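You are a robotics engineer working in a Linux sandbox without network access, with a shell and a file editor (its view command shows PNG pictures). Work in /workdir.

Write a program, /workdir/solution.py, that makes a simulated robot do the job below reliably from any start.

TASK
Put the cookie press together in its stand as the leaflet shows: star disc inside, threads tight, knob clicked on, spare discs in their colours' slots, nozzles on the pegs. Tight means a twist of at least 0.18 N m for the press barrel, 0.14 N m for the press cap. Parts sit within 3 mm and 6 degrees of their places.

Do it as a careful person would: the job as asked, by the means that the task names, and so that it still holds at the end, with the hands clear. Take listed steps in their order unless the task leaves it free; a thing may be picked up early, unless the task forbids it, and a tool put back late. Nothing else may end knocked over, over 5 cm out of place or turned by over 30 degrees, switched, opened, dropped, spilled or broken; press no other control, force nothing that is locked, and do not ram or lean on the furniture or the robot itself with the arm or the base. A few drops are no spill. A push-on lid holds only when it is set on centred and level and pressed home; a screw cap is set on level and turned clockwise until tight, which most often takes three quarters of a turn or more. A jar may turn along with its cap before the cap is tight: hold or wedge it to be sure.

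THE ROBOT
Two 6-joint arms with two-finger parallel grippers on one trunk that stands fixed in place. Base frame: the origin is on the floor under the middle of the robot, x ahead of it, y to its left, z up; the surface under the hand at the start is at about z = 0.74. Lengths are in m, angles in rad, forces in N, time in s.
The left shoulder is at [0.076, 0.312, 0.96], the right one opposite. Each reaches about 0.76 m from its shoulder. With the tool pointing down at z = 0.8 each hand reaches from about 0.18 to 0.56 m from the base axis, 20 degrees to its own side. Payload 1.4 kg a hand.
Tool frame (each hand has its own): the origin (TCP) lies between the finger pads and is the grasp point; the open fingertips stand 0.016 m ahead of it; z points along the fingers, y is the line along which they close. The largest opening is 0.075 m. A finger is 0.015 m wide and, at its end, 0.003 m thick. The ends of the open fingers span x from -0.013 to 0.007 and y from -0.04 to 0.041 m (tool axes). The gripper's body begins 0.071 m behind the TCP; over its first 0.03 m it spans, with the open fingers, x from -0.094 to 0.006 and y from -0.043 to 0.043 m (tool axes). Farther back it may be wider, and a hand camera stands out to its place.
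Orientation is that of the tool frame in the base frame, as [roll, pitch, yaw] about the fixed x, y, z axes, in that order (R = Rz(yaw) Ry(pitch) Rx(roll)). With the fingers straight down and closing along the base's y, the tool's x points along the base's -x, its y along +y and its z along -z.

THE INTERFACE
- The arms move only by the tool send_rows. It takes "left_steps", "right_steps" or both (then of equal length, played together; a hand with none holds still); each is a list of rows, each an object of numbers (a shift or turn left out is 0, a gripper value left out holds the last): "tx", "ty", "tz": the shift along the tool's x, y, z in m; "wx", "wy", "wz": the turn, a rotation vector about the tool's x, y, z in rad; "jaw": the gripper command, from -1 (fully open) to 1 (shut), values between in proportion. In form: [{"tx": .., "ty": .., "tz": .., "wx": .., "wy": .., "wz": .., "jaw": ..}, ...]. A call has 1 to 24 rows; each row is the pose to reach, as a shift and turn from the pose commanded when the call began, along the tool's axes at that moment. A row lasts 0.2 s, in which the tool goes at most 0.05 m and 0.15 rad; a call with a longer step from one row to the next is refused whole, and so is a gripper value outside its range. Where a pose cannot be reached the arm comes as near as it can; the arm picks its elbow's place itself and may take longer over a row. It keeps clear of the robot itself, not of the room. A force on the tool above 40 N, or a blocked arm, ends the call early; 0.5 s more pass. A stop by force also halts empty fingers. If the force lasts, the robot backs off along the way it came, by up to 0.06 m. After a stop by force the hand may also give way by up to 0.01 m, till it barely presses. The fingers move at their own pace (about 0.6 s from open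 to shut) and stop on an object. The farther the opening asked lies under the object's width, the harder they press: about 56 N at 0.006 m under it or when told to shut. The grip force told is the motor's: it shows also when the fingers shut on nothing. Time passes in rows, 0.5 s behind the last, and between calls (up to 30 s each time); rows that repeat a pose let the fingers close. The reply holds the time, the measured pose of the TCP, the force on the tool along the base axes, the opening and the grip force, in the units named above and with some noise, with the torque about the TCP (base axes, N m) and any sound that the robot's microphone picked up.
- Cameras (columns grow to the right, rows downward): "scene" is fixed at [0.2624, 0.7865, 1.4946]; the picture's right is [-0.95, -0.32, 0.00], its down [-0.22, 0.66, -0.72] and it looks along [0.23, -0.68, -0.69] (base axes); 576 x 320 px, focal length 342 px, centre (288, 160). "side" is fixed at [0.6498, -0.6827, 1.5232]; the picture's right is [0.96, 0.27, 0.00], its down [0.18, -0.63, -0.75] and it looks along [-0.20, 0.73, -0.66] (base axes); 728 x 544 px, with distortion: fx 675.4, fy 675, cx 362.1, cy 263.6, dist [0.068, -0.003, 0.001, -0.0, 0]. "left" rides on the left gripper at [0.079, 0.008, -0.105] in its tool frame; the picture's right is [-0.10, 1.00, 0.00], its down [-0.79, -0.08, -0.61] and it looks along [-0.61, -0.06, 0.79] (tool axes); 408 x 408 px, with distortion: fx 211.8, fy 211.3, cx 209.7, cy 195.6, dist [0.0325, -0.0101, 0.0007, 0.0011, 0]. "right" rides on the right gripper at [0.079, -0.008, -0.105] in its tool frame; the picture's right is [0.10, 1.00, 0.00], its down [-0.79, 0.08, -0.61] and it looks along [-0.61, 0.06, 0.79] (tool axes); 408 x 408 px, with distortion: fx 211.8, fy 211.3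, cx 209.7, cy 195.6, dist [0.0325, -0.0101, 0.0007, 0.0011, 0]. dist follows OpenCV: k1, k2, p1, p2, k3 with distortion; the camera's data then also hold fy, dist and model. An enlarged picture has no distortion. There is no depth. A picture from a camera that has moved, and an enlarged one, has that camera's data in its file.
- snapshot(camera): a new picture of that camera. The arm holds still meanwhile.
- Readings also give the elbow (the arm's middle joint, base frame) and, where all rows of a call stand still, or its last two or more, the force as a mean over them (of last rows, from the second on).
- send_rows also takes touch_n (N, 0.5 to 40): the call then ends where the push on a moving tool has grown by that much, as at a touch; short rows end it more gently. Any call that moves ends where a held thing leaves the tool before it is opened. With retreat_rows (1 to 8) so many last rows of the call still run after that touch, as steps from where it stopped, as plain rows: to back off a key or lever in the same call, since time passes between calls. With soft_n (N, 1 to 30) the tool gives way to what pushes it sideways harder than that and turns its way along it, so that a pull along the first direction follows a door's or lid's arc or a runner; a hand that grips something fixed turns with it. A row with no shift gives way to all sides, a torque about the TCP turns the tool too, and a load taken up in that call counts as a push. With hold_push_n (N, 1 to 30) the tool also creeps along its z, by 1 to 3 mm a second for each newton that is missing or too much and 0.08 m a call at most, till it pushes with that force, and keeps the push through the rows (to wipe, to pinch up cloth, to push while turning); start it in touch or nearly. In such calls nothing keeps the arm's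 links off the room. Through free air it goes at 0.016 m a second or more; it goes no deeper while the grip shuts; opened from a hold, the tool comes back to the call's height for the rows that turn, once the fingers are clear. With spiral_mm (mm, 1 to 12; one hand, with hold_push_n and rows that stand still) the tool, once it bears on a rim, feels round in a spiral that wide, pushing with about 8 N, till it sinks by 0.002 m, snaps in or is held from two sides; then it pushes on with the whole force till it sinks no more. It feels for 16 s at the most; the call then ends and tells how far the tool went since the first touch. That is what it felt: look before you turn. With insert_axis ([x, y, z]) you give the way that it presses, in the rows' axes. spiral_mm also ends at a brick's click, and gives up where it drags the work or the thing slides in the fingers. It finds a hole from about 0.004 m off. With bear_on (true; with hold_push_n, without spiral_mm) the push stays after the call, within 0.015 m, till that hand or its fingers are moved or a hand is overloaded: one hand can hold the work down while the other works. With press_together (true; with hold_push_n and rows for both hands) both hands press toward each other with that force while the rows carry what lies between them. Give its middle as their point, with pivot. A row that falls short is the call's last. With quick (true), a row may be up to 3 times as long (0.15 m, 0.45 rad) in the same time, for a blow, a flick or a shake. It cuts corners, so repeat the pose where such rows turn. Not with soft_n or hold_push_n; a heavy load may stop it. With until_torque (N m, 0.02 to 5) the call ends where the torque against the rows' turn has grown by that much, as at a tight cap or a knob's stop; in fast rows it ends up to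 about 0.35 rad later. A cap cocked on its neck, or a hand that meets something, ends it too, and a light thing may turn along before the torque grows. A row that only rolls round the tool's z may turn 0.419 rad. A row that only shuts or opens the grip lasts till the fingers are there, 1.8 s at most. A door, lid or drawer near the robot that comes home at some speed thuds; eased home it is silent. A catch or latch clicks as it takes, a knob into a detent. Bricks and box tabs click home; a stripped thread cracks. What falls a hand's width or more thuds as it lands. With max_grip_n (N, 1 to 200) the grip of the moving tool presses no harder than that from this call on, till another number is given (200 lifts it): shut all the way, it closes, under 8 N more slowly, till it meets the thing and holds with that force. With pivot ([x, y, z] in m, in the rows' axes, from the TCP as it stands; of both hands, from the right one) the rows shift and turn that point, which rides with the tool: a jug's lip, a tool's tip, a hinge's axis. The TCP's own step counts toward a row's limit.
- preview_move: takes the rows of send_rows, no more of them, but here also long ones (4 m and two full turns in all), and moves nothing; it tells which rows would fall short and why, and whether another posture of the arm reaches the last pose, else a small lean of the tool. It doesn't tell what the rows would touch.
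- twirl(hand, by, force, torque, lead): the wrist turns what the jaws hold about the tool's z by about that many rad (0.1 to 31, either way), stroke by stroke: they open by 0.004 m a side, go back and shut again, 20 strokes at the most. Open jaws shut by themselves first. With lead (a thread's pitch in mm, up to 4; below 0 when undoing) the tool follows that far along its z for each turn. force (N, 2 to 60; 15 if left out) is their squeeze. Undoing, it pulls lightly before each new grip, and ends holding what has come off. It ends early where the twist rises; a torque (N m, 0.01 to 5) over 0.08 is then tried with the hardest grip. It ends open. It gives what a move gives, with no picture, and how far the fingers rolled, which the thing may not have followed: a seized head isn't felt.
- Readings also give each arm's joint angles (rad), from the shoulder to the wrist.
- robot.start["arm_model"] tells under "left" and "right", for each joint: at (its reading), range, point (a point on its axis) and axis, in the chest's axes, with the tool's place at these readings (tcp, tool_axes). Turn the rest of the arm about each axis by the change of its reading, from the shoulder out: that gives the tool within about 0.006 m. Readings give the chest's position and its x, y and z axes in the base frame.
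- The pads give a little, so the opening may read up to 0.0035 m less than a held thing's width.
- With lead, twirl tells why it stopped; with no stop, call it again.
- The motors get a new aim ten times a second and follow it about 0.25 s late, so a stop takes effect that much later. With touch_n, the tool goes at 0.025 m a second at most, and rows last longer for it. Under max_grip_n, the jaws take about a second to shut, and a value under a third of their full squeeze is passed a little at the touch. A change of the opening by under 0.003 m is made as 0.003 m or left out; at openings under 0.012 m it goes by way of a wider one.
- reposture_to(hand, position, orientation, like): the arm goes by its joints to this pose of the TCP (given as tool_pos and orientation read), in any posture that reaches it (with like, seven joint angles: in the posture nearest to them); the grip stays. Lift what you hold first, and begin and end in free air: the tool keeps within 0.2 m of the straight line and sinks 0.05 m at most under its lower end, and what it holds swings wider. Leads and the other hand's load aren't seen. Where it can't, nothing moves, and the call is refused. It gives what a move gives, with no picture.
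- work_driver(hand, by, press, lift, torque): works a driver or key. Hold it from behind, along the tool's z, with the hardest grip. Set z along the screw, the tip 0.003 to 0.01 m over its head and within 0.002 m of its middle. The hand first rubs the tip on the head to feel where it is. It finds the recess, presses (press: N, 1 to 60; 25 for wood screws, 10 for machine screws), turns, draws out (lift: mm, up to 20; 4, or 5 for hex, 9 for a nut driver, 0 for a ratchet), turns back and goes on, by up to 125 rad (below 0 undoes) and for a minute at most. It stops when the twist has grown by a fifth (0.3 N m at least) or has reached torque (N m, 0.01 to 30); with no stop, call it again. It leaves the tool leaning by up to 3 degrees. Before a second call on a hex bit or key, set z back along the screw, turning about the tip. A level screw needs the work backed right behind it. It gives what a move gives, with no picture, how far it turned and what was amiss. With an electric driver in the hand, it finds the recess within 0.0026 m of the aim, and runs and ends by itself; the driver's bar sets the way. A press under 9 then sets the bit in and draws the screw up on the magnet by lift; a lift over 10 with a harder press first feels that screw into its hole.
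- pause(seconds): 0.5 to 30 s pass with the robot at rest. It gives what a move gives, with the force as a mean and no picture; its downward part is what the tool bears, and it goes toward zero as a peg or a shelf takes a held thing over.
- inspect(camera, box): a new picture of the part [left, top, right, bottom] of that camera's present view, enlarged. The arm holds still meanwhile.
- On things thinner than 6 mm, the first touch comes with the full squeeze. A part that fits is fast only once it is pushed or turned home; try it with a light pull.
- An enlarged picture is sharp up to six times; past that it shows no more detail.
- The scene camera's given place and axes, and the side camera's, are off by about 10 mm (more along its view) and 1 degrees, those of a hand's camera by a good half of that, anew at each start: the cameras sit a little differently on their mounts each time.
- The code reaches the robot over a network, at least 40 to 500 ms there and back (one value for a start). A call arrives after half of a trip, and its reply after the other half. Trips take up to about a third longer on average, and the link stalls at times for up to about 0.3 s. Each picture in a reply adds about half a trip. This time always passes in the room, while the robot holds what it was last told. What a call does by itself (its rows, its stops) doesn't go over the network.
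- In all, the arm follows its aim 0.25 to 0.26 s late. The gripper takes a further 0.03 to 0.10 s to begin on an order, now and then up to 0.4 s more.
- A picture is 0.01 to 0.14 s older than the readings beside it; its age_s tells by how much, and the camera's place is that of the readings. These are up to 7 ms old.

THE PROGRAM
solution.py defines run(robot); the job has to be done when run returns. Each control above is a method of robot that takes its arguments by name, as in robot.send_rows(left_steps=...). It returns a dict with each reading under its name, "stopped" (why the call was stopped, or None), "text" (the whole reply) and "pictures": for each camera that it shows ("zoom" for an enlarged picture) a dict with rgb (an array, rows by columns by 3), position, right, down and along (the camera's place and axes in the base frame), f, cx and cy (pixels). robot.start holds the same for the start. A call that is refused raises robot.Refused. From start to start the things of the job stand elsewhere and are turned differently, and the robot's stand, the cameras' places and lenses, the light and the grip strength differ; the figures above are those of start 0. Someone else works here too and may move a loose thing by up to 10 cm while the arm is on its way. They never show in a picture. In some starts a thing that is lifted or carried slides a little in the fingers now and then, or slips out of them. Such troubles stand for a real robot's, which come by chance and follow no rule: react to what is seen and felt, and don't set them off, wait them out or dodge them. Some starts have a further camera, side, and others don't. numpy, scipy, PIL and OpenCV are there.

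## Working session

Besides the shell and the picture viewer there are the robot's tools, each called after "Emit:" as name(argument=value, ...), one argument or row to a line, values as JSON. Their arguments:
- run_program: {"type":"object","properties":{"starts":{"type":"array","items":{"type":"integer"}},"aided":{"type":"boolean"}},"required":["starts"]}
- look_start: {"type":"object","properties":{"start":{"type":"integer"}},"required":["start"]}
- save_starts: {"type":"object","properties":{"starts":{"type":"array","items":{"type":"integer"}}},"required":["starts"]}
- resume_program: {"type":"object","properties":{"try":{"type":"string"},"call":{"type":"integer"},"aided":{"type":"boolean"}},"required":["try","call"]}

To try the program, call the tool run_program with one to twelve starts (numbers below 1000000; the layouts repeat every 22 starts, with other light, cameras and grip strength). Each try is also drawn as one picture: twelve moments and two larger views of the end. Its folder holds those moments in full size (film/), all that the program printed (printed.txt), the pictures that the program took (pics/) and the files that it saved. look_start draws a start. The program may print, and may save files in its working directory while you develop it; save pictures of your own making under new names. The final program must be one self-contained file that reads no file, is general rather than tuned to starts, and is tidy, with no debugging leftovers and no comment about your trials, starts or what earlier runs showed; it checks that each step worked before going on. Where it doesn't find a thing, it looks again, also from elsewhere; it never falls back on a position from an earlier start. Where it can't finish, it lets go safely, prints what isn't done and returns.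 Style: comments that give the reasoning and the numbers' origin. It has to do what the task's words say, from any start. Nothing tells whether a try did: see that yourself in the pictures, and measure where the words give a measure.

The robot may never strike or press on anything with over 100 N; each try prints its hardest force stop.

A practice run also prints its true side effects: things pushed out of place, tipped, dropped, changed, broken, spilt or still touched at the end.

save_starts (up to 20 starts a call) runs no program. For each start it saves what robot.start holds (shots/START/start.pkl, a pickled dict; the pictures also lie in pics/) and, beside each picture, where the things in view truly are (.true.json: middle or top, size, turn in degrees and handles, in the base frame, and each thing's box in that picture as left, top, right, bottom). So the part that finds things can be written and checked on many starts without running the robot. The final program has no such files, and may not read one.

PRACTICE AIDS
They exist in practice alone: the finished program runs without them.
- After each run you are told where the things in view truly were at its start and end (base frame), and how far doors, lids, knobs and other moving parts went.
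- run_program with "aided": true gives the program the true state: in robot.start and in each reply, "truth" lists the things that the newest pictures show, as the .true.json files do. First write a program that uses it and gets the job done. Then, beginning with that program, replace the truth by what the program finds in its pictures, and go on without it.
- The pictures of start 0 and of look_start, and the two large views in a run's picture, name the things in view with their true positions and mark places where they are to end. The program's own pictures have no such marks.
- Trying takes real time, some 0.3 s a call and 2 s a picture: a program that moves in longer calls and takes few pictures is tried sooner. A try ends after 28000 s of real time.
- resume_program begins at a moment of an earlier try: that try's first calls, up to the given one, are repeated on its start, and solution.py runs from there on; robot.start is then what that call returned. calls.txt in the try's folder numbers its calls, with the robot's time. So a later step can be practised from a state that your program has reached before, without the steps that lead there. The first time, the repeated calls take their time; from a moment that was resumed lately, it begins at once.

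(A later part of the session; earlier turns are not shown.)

```bash
cd /workdir && grep -v sight runs/017_start2/log.txt | cut -c1-200 | head -120
```

```text
[1 0s] mount left 0.7685 [ 4.2 6.8 -6.4 0.1 0.1 -0.1]
[27 52s] misfits [1.8 2.6 1.1 1.8 0.9 2.2 2.4 2.2 3.2 2.5 2.3] [ 0. 0. 0. -0.4 -1.3 0. -0. 0.9 0.8 3. -0.7 3.3 0.1 -0.4 0.7 0.7 -0.2 0.4 -0.2 -0.1 0.1 -0.5]
[29 58s] mount right 0.8434 [-2.8 0.8 -1.4 0. 0.1 -0.1]
[56 117s] misfits [2.5 2.6 4.6 2.2 2.6 2.2 2.1 1.4 2.9 1.9] [ 1.2 0.4 -6.6 -0.5 -0.6 -0. -0.4 0.3 -0.8 5.3 -0.7 -7.4 0.3 0.2 0.9 0.4 0.6 -0.2 -0.1 0. -0. 0.2]
[58 124s] CHECKPOINT red disc
[58 124s] plan red disc 0.0474 R2/180 (0.50,0.10,t90)
[60 127s] spot red disc 0.9389 42 [ 3. -0.6 -0.4 -0. -0.3 0.6]
[60 127s]   settle [ 2.5 5.1 -13.7]
[61 129s]   settle [ 0.2 0.8 -0.3]
[62 129s] spot red disc 0.9045 65 [-0. -0.1 0.2 0. 0. 0. ]
[62 129s]   settle [ 1.9 9.2 -23.9]
[63 132s]   settle [-1.2 -1.4 -1. ]
[64 133s]   settle [-1. -0.4 -0.6]
[66 136s] gripped 0.0014 0.002 22.1
[68 138s] spot red disc 0.8739 48 [ 0.1 1.5 1.3 1.5 -0.1 -0.4]
[68 138s] plan red disc 0.0161 (0.50,0.10,t90)
[70 142s] spot red disc 0.9201 47 [-0.2 0.1 0.4 0.2 -0.1 -0. ]
[71 142s] spot stand 0.8857 136 [ 1.3 0.1 -0.9 -0.1 0.1 -0. ]
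[71 142s] askew [ 3.7 1.2 -31.1 -0.1 -0.1 -0.1]
[71 142s]   settle [ 3.7 1.1 -13.1]
[72 145s]   settle [-2.6 -2.1 -3.4]
[73 146s]   settle [-1.8 -3.2 -4.1]
[74 147s]   settle [1.1 2.6 3.7]
[75 148s]   settle [ 1.9 -0.8 0.7]
[76 149s]   settle [-1.7 -0. -1.2]
[78 154s] lowered [4.8 7.8 0.8] [0.3 0.6 2.5]
[79 154s] spot red disc 0.9447 31 [-0.1 0.2 1.1 0.6 -0.6 -0. ]
[83 158s] spot stand 0.8707 152 [ 0.8 1.4 0.8 -0.1 0.1 0. ]
[84 158s] spot red disc 0.3744 50 [-0.3 0.9 0.2 -0.8 -0.2 -1.9]
[85 160s] CHECKPOINT green disc
[85 160s] plan green disc 0.0487 R2/180 (0.52,0.04,t90)
[87 164s] spot green disc 0.9526 50 [ 1.3 -1.8 -0.5 -0. -0.1 -0.2]
[87 164s]   settle [ 1.8 5.8 -13.2]
[88 166s]   settle [-0.9 1.1 -0.9]
[89 166s] spot green disc 0.9572 49 [-0.2 0.3 0.7 -0. -0.2 0.3]
[89 166s]   settle [ 0.9 14.2 -21.8]
[90 168s]   settle [ 1. -0. 1.4]
[91 170s]   settle [ 2.1 -0.6 1.6]
[92 171s]   settle [-0. 1.6 0.1]
[95 174s] gripped 0.0015 0.002 21.6
[97 177s] spot green disc 0.9047 48 [ 0.2 0.7 -0.5 0.3 -0.1 -0.2]
[97 177s] plan green disc 0.008 (0.52,0.04,t90)
[99 181s] spot green disc 0.9142 47 [ 0.6 0. -0.6 0.1 0.1 0. ]
[100 181s] spot stand 0.9362 133 [ 0.9 0.8 -1.2 -0.2 0.1 0. ]
[100 181s] askew [ 1. 2. -32.1 -0.3 -0.2 0.1]
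[100 181s]   settle [ 1.1 1.9 -14.1]
[101 183s]   settle [0.5 0.1 0.5]
[102 186s] lowered [ 1.8 1.5 -1. ] [-0.4 -1.1 3. ]
[103 186s] spot green disc 0.8201 22 [ 0.1 -0. -0.3 0. 0.2 -0. ]
[107 190s] spot stand 0.9224 143 [ 1.3 1.3 -0. -0.2 0.1 -0. ]
[108 190s] spot green disc 0.9123 47 [-0.1 0.4 -0.4 0.3 0.1 -0.2]
[109 192s] CHECKPOINT blue disc
[109 192s] plan blue disc 0.0704 R2/180 (0.51,0.07,t90)
[111 196s] spot blue disc 0.954 45 [ 2.4 -0.5 0.2 -0.1 -0.3 -0.2]
[111 196s]   settle [ 3.8 7.5 -13.6]
[112 198s]   settle [-0.4 0.9 1.7]
[113 198s] spot blue disc 0.963 49 [-0.3 0.4 0.8 -0. -0.1 0.2]
[113 198s]   settle [ 1.5 14.1 -19.5]
[114 200s]   settle [ 0.7 -0.3 2.8]
[115 202s]   settle [0.7 1.2 1.9]
[116 203s]   settle [-0.3 -0.3 -0.1]
[118 206s] gripped 0.0015 0.002 22.0
[120 209s] spot blue disc 0.9267 47 [ 0.2 1.1 0.4 0.9 -0. -0.2]
[120 209s] plan blue disc 0.0126 (0.51,0.07,t90)
[122 214s] spot blue disc 0.8796 48 [ 1.8 -0.2 -0.4 -0.1 -0.6 -0. ]
[123 214s] spot stand 0.8469 156 [ 1.5 -0.5 -0.3 -0.2 0.1 -0.1]
[123 214s] askew [ 0.3 -1.2 -31.1 -0.3 0.6 -0.3]
[123 214s]   settle [ 0. -1.3 -13.1]
[124 216s]   settle [0.3 0.6 0.4]
[125 218s] lowered [ 0.2 1.4 -2.2] [-1.4 -0.6 3.2]
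[126 218s] spot blue disc 0.8493 23 [-0.2 -0.1 -0.2 0. 0.2 -0.1]
[130 223s] spot stand 0.9124 183 [ 0.8 1. 0.4 -0.2 0.2 -0. ]
[131 223s] spot blue disc 0.934 47 [-0.2 0.5 0.2 -0.1 -0. 0.2]
[132 224s] CHECKPOINT first nozzle
[132 224s] plan first nozzle 0.0247 L25/38 (0.37,0.01,t0)
[135 232s] spot first nozzle 0.9127 45 [-2.4 -2. 0.6 0.1 -0.1 0. ]
[135 232s]   settle [ 6. -5.7 -10.3]
[136 234s]   settle [2.4 0.8 0. ]
[137 235s]   settle [-2.2 -1. -0.4]
[138 235s] spot first nozzle 0.8876 44 [-0.1 0.3 0.2 -0. 0. 0. ]
[138 235s]   settle [ 11.9 -6.5 -19.9]
[139 237s]   settle [-1.1 -0.1 -1.1]
[141 240s] gripped 0.0237 0.025 10.7
[143 243s] spot first nozzle 0.9459 41 [-1.5 0.9 -0.9 -0.3 -0.7 0. ]
[143 243s] plan first nozzle 0.0077 (0.37,0.01,t0)
[145 247s] spot first nozzle 0.935 41 [-0.2 0.3 -0.1 0.2 -0.1 -0. ]
[146 247s] spot stand 0.7965 261 [-1.6 -0.5 1.2 0.2 -0. 0. ]
[146 247s] askew [ -2.3 0.5 -29.9 0.1 -0.1 0. ]
[146 247s]   settle [ -2.3 0.5 -12.9]
[147 249s]   settle [ 1. -0.1 -0.2]
[148 250s]   settle [ 0.3 -2. 1.7]
[149 251s]   settle [ 0.9 -0.9 1.2]
[150 252s]   settle [-1.1 1.1 0.2]
[151 253s]   settle [-0.6 1.1 0.1]
[153 257s] lowered [ 1.1 -0.7 -0.4] [-2. 2.2 7.7]
[154 257s] spot first nozzle 0.933 41 [-0.2 0.2 -0.1 0.3 0.4 -0. ]
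[158 261s] spot stand 0.7908 220 [-1.2 -0.5 1.7 0.2 0. 0.1]
[159 261s] spot first nozzle 0.8768 45 [ 0.7 -1.1 0.2 -0.3 -0.7 -0. ]
[160 263s] CHECKPOINT second nozzle
[160 263s] plan second nozzle 0.0894 L25/-15 (0.33,-0.00,t0)
[160 263s] Traceback (most recent call last):
  File "solution.py", line 1537, in g
    try: f(_R)
         ~^^^^
  File "solution.py", line 1572, in run
    arm=job.bring(target)
  File "solution.py", line 1498, in bring
    self.hands.take(steps[0], start)
    ~~~~~~~~~~~~~~~^^^^^^^^^^^^^^^^^
  File "solution.py", line 1379, in take
    self.close_on(hold, thing, arm.model.tool(self.planner.stance(hold, thing)[0]))
    ~~~~~~~~~~~~~^^^^^^^^^^^^^^^^^^^^^^^^^^^^^^^^^^^^^^^^^^^^^^^^^^^^^^^^^^^^^^^^^^
  File "solution.py", line 1360, in close_on
    self.bench.go(arm, arm.model.solve(tool @ STANDOFF), grip.opening)
    ~~~~~~~~~~~~~^^^^^^^^^^^^^^^^^^^^^^^^^^^^^^^^^^^^^^^^^^^^^^^^^^^^^
  File "solution.py", line 1054, in go
    arm.follow(self.route(arm, goal, max(arm.width, width or 0)), 0.045, width)
               ~~~~~~~~~~^^^^^^^^^^^^^^^^^^^^^^^^^^^^^^^^^^^^^^^
  File "solution.py", line 1049, in route
    raise Setback(f"no free way for the {arm.side} arm")
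```

```bash
cd /workdir; wc -l src/*.py dev/*.py
```

```text
   117 src/00_head.py
   212 src/10_shapes.py
    70 src/15_parts.py
   224 src/20_vision.py
   346 src/30_arm.py
   101 src/40_bench.py
    78 src/45_calibration.py
   181 src/60_planner.py
   122 src/70_hands.py
    52 src/80_job.py
    70 dev/base.py
    10 dev/build.py
    55 dev/hooks.py
    37 dev/kin0.py
  1506 dev/lib.py
    37 dev/m1.py
    17 dev/m2.py
    15 dev/mont.py
    82 dev/pt.py
    75 dev/standfit.py
    18 dev/summ.py
    19 dev/t1.py
    11 dev/t10.py
    10 dev/t11.py
    14 dev/t12.py
    11 dev/t2.py
    18 dev/t3.py
    22 dev/t4.py
    12 dev/t5.py
    12 dev/t6.py
     7 dev/t7.py
     5 dev/t8.py
    38 dev/t9.py
    35 dev/util.py
    56 dev/vis0.py
    25 dev/world.py
  3720 total
```

```bash
cd /workdir; cat src/00_head.py src/10_shapes.py src/15_parts.py
```

```text
"""Put the cookie press together in its stand, in the order of the leaflet."""
import itertools
from dataclasses import dataclass
from functools import cached_property

import cv2
import numpy as np
from scipy.optimize import least_squares
from scipy.sparse.csgraph import dijkstra
from scipy.spatial import ConvexHull
from scipy.spatial.transform import Rotation

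MM = 1e-3
DEG = np.pi / 180
TABLE = 0.74  # height of the table top, from the robot's description
UP = np.array([0.0, 0.0, 1.0])


class Setback(Exception):
    """A step did not work out; it may be worth another go."""


# --------------------------------------------------------------------------
# Poses. All are 4x4 matrices, and all helpers also take stacks of them.
# --------------------------------------------------------------------------

def unit(v):
    return v / np.maximum(np.linalg.norm(v, axis=-1, keepdims=True), 1e-12)


def dot(a, b):
    return np.einsum("...i,...i", a, b)


def shift(x=0.0, y=0.0, z=0.0):
    pose = np.tile(np.eye(4), np.broadcast(x, y, z).shape + (1, 1))
    pose[..., 0, 3], pose[..., 1, 3], pose[..., 2, 3] = x, y, z
    return pose


def plane_turn(i, j, angle):
    pose = np.tile(np.eye(4), np.shape(angle) + (1, 1))
    pose[..., i, i] = pose[..., j, j] = np.cos(angle)
    pose[..., j, i] = np.sin(angle)
    pose[..., i, j] = -np.sin(angle)
    return pose


def rx(angle):
    return plane_turn(1, 2, angle)


def ry(angle):
    return plane_turn(2, 0, angle)


def rz(angle):
    return plane_turn(0, 1, angle)


def inverse(pose):
    return np.linalg.inv(pose)


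def rotate(pose, vectors):
    return vectors @ np.swapaxes(pose[..., :3, :3], -1, -2)


def carry(pose, points):
    """Points given in a pose's frame, in the frame that the pose is in."""
    points = np.asarray(points, float)
    origin = pose[..., :3, 3] if points.ndim == 1 else pose[..., None, :3, 3]
    return rotate(pose, points) + origin


def nudge(pose, step):
    """The pose shifted by step[:3] and turned about its origin by step[3:]."""
    step = np.asarray(step, float)
    turn = Rotation.from_rotvec(step[..., 3:]).as_matrix()
    moved = np.broadcast_to(pose, np.broadcast_shapes(pose.shape, turn.shape[:-2] + (4, 4))).copy()
    moved[..., :3, :3] = turn @ pose[..., :3, :3]
    moved[..., :3, 3] += step[..., :3]
    return moved


def step_between(start, end):
    """The step that nudges one pose onto another."""
    turn = Rotation.from_matrix(end[..., :3, :3] @ np.swapaxes(start[..., :3, :3], -1, -2))
    return np.concatenate([end[..., :3, 3] - start[..., :3, 3], turn.as_rotvec()], axis=-1)


def about(pivot):
    """Matrix from a step that turns about a pivot to the same step about the origin."""
    matrix = np.eye(6)
    matrix[:3, 3:] = np.cross(np.eye(3), pivot)
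    return matrix


def swing(a, b):
    """Rotation vector of the shortest turn from direction a to direction b."""
    axis = np.cross(a, b)
    return unit(axis) * np.arctan2(np.linalg.norm(axis, axis=-1), dot(a, b))[..., None]


def angle_between(a, b):
    return np.arccos(np.clip(dot(unit(a), unit(b)), -1, 1))


def heading(pose):
    return np.arctan2(pose[..., 1, 0], pose[..., 0, 0])


def spread(across, height, tilt, spin):
    """Standard deviations of a pose, from millimetres and degrees."""
    return np.array([across * MM, across * MM, height * MM, tilt * DEG, tilt * DEG, spin * DEG])


# --------------------------------------------------------------------------
# Shapes: edges to match in pictures, convex solids that hide and obstruct.
# The builders take millimetres and degrees.
# --------------------------------------------------------------------------

class Solid:
    """A convex body; one can see through it along a bore about its z axis."""

    def __init__(self, corners, bore=0.0):
        hull = ConvexHull(np.asarray(corners, float) * MM)
        self.corners = hull.points[hull.vertices]
        self.faces = hull.points[hull.simplices]
        self.planes = np.unique(hull.equations.round(6), axis=0)
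        self.middle = (self.corners.min(0) + self.corners.max(0)) / 2
        self.radius = np.linalg.norm(self.corners - self.middle, axis=1).max()
        self.bore = bore * MM

    def distance(self, points):
        """Signed distance; off a corner it errs on the near, safe side."""
        return (self.planes[:, :3] @ points.T + self.planes[:, 3:]).max(0)

    def hides(self, eye, points):
        # Shrunk by 0.6 mm, so that a body does not hide its own rounded edges.
        outside = self.planes[:, :3] @ eye + self.planes[:, 3] + 0.6 * MM
        rate = (points - eye) @ self.planes[:, :3].T + 1e-12
        enter = np.where(rate < 0, -outside / rate, 0).max(1).clip(0, 1)
        leave = np.where(rate > 0, -outside / rate, 1).min(1).clip(0, 1)
        hidden = enter < leave
        if self.bore:
            off_axis = [np.hypot(*(eye + (points - eye) * t[:, None]).T[:2]) for t in (enter, leave)]
            hidden &= np.maximum(*off_axis) > self.bore + 0.6 * MM
        return hidden

    def skin(self, pitch):
        """Points all over the surface, about a pitch apart."""
        points = []
        for a, b, c in self.faces:
            n = int(2 * max(map(np.linalg.norm, (a - b, b - c, c - a))) / pitch) + 1
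            i, j = np.triu_indices(n + 1)
            points.append(a + np.outer(i / n, b - a) + np.outer(1 - j / n, c - a))
        points = np.vstack(points)
        # In each cell keep the point on the most faces, so the edges survive.
        faces = (np.abs(points @ self.planes[:, :3].T + self.planes[:, 3]) < 1e-5).sum(1)
        points = points[np.argsort(-faces, kind="stable")]
        _, first = np.unique((points / pitch).round(), axis=0, return_index=True)
        return np.unique(np.vstack([self.corners, points[first]]).round(6), axis=0)


def polygon(radius, sides, x=0.0, y=0.0):
    angles = np.arange(sides) * 2 * np.pi / sides
    return np.c_[x + radius * np.cos(angles), y + radius * np.sin(angles)]


def rectangle(length, width, x=0.0, y=0.0):
    return np.array([(-1, -1), (1, -1), (1, 1), (-1, 1)]) * (length / 2, width / 2) + (x, y)


def prism(outline, low, high, bore=0.0):
    return Solid([(*corner, z) for corner in outline for z in (low, high)], bore)


def turned(profile, bore=0.0, x=0.0, y=0.0):
    """A solid of revolution from (radius, height) pairs."""
    return Solid([(*corner, z) for r, z in profile for corner in polygon(r, 16, x, y)], bore)


def edge_rows(points, along, face_a, face_b, fillet=0.0):
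    """Rows of: the fillet's centre, the edge's direction, both normals, fillet."""
    points, along, face_a, face_b = np.broadcast_arrays(points, along, face_a, face_b)
    centres = points - fillet * (face_a + face_b) / (1 + dot(face_a, face_b))[:, None]
    return np.c_[centres * MM, along, face_a, face_b, np.full(len(points), fillet * MM)]


def level_edges(points, outward, z, faces, fillet):
    """`faces` are the slopes of the two normals: 0 is outward, 90 is up."""
    outward = np.c_[outward, np.zeros(len(points))]
    a, b = (outward * np.cos(slope * DEG) + UP * np.sin(slope * DEG) for slope in faces)
    return edge_rows(np.c_[points, np.full(len(points), z)], np.cross(UP, outward), a, b, fillet)


def strew(a, b, pitch):
    a, b = np.asarray(a, float), np.asarray(b, float)
    count = max(1, round(np.linalg.norm(b - a) / pitch))
    return a + np.outer((np.arange(count) + 0.7) / (count + 0.4), b - a)


def rim(outline, z, faces, fillet=0.0, pitch=5.0):
    rows = []
    for a, b in zip(outline, np.roll(outline, -1, axis=0)):
        points = strew(a, b, pitch)
        outward = np.tile(unit(b - a)[::-1] * (1, -1), (len(points), 1))
        rows.append(level_edges(points, outward, z, faces, fillet))
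    return np.vstack(rows)


def circle(radius, z, faces, fillet=0.0, count=36, x=0.0, y=0.0):
    return level_edges(polygon(radius, count, x, y), polygon(1, count), z, faces, fillet)


def uprights(outline, low, high, fillet=0.0, pitch=5.0):
    outward = np.c_[unit(np.roll(outline, -1, axis=0) - outline)[:, ::-1] * (1, -1), np.zeros(len(outline))]
    return np.vstack([
        edge_rows(strew((*corner, low), (*corner, high), pitch), UP, outward[i - 1], outward[i], fillet)
        for i, corner in enumerate(outline)])


def flank(low, high, pitch=3.5, x=0.0, y=0.0):
    """A cone between two (radius, height) pairs; its outline depends on the eye."""
    points = strew(low, high, pitch)
    normal = unit(np.subtract(high, low))[::-1] * (1, -1)
    return np.c_[points * MM, np.tile([*normal, x * MM, y * MM], (len(points), 1))]


TOP, BOTTOM, FOOT = (0, 90), (-90, 0), (0, 0)  # the faces that meet in an edge
ON_TOP, UNDERNEATH = (90, 90), (-90, -90)


class Shape:
    def __init__(self, solids, edges=(), flanks=()):
        self.solids = solids
        self.edges = np.vstack([np.zeros((0, 13)), *edges])
        self.flanks = np.vstack([np.zeros((0, 6)), *flanks])
        self.corners = np.vstack([solid.corners for solid in solids])
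        self.middle = (self.corners.min(0) + self.corners.max(0)) / 2
        self.radius = np.linalg.norm(self.corners - self.middle, axis=1).max()

    @cached_property
    def skin(self):
        return np.vstack([solid.skin(np.clip(solid.radius / 3.5, 5 * MM, 25 * MM)) for solid in self.solids])

    def outline(self, eye):
        """Points and directions of the edges that are turned toward an eye."""
        centre, along, a, b, fillet = np.split(self.edges, [3, 6, 9, 12], axis=1)
        sight = unit(eye - centre)
        sees_a, sees_b = dot(a, sight) > 0.03, dot(b, sight) > 0.03
        grazing = unit(np.cross(along, sight))
        grazing *= np.sign(dot(grazing, a + b))[:, None]
        both = sees_a & sees_b
        points = centre + fillet * np.where(both[:, None], unit(a + b), grazing)
        # A well rounded edge shows only where it is the silhouette.
        shown = (sees_a | sees_b) & ~(both & (fillet[:, 0] > 2 * MM))
        points, directions = [points[shown]], [along[shown]]

        r, z, out, up, x, y = self.flanks.T
        cosine = (out * r - up * (eye[2] - z)) / (out * np.hypot(eye[0] - x, eye[1] - y) + 1e-9)
        for side in (-1, 1):
            angle = np.arctan2(eye[1] - y, eye[0] - x) + side * np.arccos(cosine.clip(-1, 1))
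            cos, sin = np.cos(angle), np.sin(angle)
            points.append(np.c_[x + r * cos, y + r * sin, z][np.abs(cosine) < 1])
            directions.append(np.c_[-up * cos, -up * sin, out][np.abs(cosine) < 1])
        return np.vstack(points), np.vstack(directions)


@dataclass(eq=False)
class Thing:
    name: str
    shape: Shape
    pose: np.ndarray

    def at(self, pose):
        return Thing(self.name, self.shape, pose)

    @property
    def middle(self):
        return carry(self.pose, self.shape.middle)

    @property
    def axis(self):
        return self.pose[:3, 2]

    @property
    def corners(self):
        return carry(self.pose, self.shape.corners)

    def hides(self, eye, points):
        back = inverse(self.pose)
        eye, points = carry(back, eye), carry(back, points)
        rays = unit(points - eye)
        hidden = np.zeros(len(points), bool)
        for solid in self.shape.solids:
            to_middle = solid.middle - eye
            near = to_middle @ to_middle - (rays @ to_middle).clip(0) ** 2 < solid.radius ** 2
            if near.any():
                hidden[near] |= solid.hides(eye, points[near])
        return hidden

    def distance(self, points, limit):
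        """Signed distance of points from the thing, cut off at a limit."""
        result = np.full(len(points), limit)
        offset = points - self.middle
        close = np.flatnonzero(dot(offset, offset) < (self.shape.radius + limit) ** 2)
        local = carry(inverse(self.pose), points[close])
        for solid in self.shape.solids if len(close) else ():
            inside = ((local > solid.corners.min(0) - limit) & (local < solid.corners.max(0) + limit)).all(1)
            if inside.any():
                result[close[inside]] = np.minimum(result[close[inside]], solid.distance(local[inside]))
        return result


def room_about(shape, poses, obstacles, limit=0.03):
    """Distance from the table and the obstacles for each pose of a shape."""
    room = (carry(poses, shape.corners)[..., 2].min(1) - TABLE).clip(None, limit)
    middles = carry(poses, shape.middle)
    for thing in obstacles:
        close = thing.distance(middles, shape.radius + limit) < shape.radius + limit
        if close.any():
            points = carry(poses[close], shape.skin)
            distances = thing.distance(points.reshape(-1, 3), limit).reshape(len(points), -1)
            room[close] = np.minimum(room[close], distances.min(1))
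    return room


# --------------------------------------------------------------------------
# The things of the job, measured in enlarged pictures. A part's z axis points
# up when it is assembled, and its origin is at the middle of its lower end.
# --------------------------------------------------------------------------

DECK = 18.0  # top of the stand's plate
PEGS = [(-60, -24), (-105, -24), (-85, 26)]
SLOT_X, SLOT_YS = 88.0, (33, 0, -33)


def stand_shape():
    plate, wall = rectangle(260, 110), polygon(41.1, 6)
    solids = [prism(plate, 0, DECK), prism(wall, DECK - 2, 26, bore=33)]
    # An edge in a shaded corner shows half a millimetre up the wall.
    edges = [rim(plate, DECK - 0.4, TOP, 1.2, 10), rim(rectangle(259, 109), -0.4, FOOT, pitch=20),
             rim(wall, 26, TOP), rim(wall, DECK + 0.5, FOOT, pitch=10),
             rim(polygon(36.5, 6), 26, (180, 90)), rim(polygon(34.2, 6), DECK + 0.5, (180, 180), pitch=10)]
    flanks = []
    for y in SLOT_YS:
        holder = rectangle(55.1, 10.2, SLOT_X, y)
        solids.append(prism(holder, DECK - 2, 32))
        edges += [rim(holder, 32, TOP, pitch=6), rim(holder, DECK + 0.5, FOOT, pitch=6), uprights(holder, DECK, 32)]
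    for x, y in PEGS:
        profile = [(8.3, DECK), (8.3, 27.3), (5.5, 30.5)]
        solids.append(turned(profile, x=x, y=y))
        edges += [circle(5.5, 30.5, (40, 90), count=12, x=x, y=y), circle(8.3, DECK, FOOT, count=14, x=x, y=y)]
        flanks += [flank(low, high, 3, x, y) for low, high in zip(profile, profile[1:])]
    return Shape(solids, edges, flanks)


def board_shape(slotted):
    """A drying board; the slotted one has three disc holders and a trivet."""
    slab = rectangle(210, 210)
    solids, edges = [prism(slab, 0, 10)], [rim(slab, 10, TOP, 1, 10), rim(slab, 0.5, FOOT, pitch=20)]
    for y in (-20, 20, 60) if slotted else ():
        holder = rectangle(55.1, 10.2, 55, y)
        solids.append(prism(holder, 8, 24))
        edges += [rim(holder, 24, TOP, pitch=10), rim(holder, 10, FOOT, pitch=10)]
    return Shape(solids + slotted * [turned([(18, 8), (18, 19.5)], x=58, y=-70)], edges)


STAND = stand_shape()
PLAIN_BOARD, SLOTTED_BOARD = board_shape(False), board_shape(True)
HEXAGON = polygon(33.5, 6)
RING = Shape([prism(HEXAGON, 3, 20, bore=26.6), prism(HEXAGON, 0, 4, bore=19.3)],
             [rim(HEXAGON, 20, TOP, 0.5), rim(HEXAGON, 0, BOTTOM, 0.5), uprights(HEXAGON, 0, 20, 2.1),
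              circle(26.6, 20, ON_TOP), circle(19.3, 3.5, ON_TOP, count=24), circle(19.3, 0, UNDERNEATH)])
DISC = Shape([turned([(23.5, 0), (23.5, 2)])],
             [circle(23.5, 2, TOP, 0.4, count=48), circle(23.5, 0, BOTTOM, 0.4, count=48)])
NOZZLE = Shape([turned([(12.5, 0), (12.5, 14), (4.5, 42)])],
               [circle(12.5, 0, BOTTOM, count=24), circle(12.5, 14, (0, 16), 3, count=24),
                circle(3.2, 42, ON_TOP, count=8), circle(9.8, 0.5, UNDERNEATH, count=18)],
               [flank((12.5, 0), (12.5, 14)), flank((12.5, 14), (4.5, 42))])
BARREL = Shape([turned([(24, 0), (24, 85)], bore=21.3)],
               [circle(23.3, 85, TOP), circle(23.3, 0, BOTTOM), circle(21.3, 85, ON_TOP), circle(21.3, 0, UNDERNEATH),
                *(circle(23.7, z, FOOT, count=24) for z in (4.5, 9, 76, 80.5))],
               [flank((24, 8), (24, 77), 5)])
PLUNGER = Shape([turned([(18.5, 0), (20.5, 2), (20.5, 12)]), turned([(4.5, 10), (4.5, 110), (2.8, 112.5)])],
                [circle(20.4, 12, TOP, 0.5), circle(20.5, 2, (-45, 0)), circle(18.5, 0, (-90, -45), count=18),
                 circle(2.9, 112.5, (35, 90), count=8), circle(4.5, 110, (0, 35), count=10)],
                [flank((20.5, 2), (20.5, 12)), flank((4.5, 12), (4.5, 110))])
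CAP = Shape([turned([(29, 0), (29, 15), (27, 17)])],
            [circle(27, 17, (45, 90)), circle(28.7, 15.3, (0, 45)), circle(28.7, 0, BOTTOM),
             circle(5.25, 17, ON_TOP, count=16), circle(26, 0, UNDERNEATH)],
            [flank((28.7, 0), (28.7, 15.3))])
KNOB = Shape([turned([(11, 8), (19, 13), (19, 22.5), (18, 25), (15.5, 26)]), turned([(11, 0), (11, 10)])],
             [circle(19, 26, TOP, 3.5), circle(19, 13, (-58, 0), 2.1), circle(11, 0, BOTTOM, count=20),
              circle(6.3, 0, UNDERNEATH, count=10)],
             [flank((19, 14), (19, 22.5)), flank((11, 0), (11, 8))])
```

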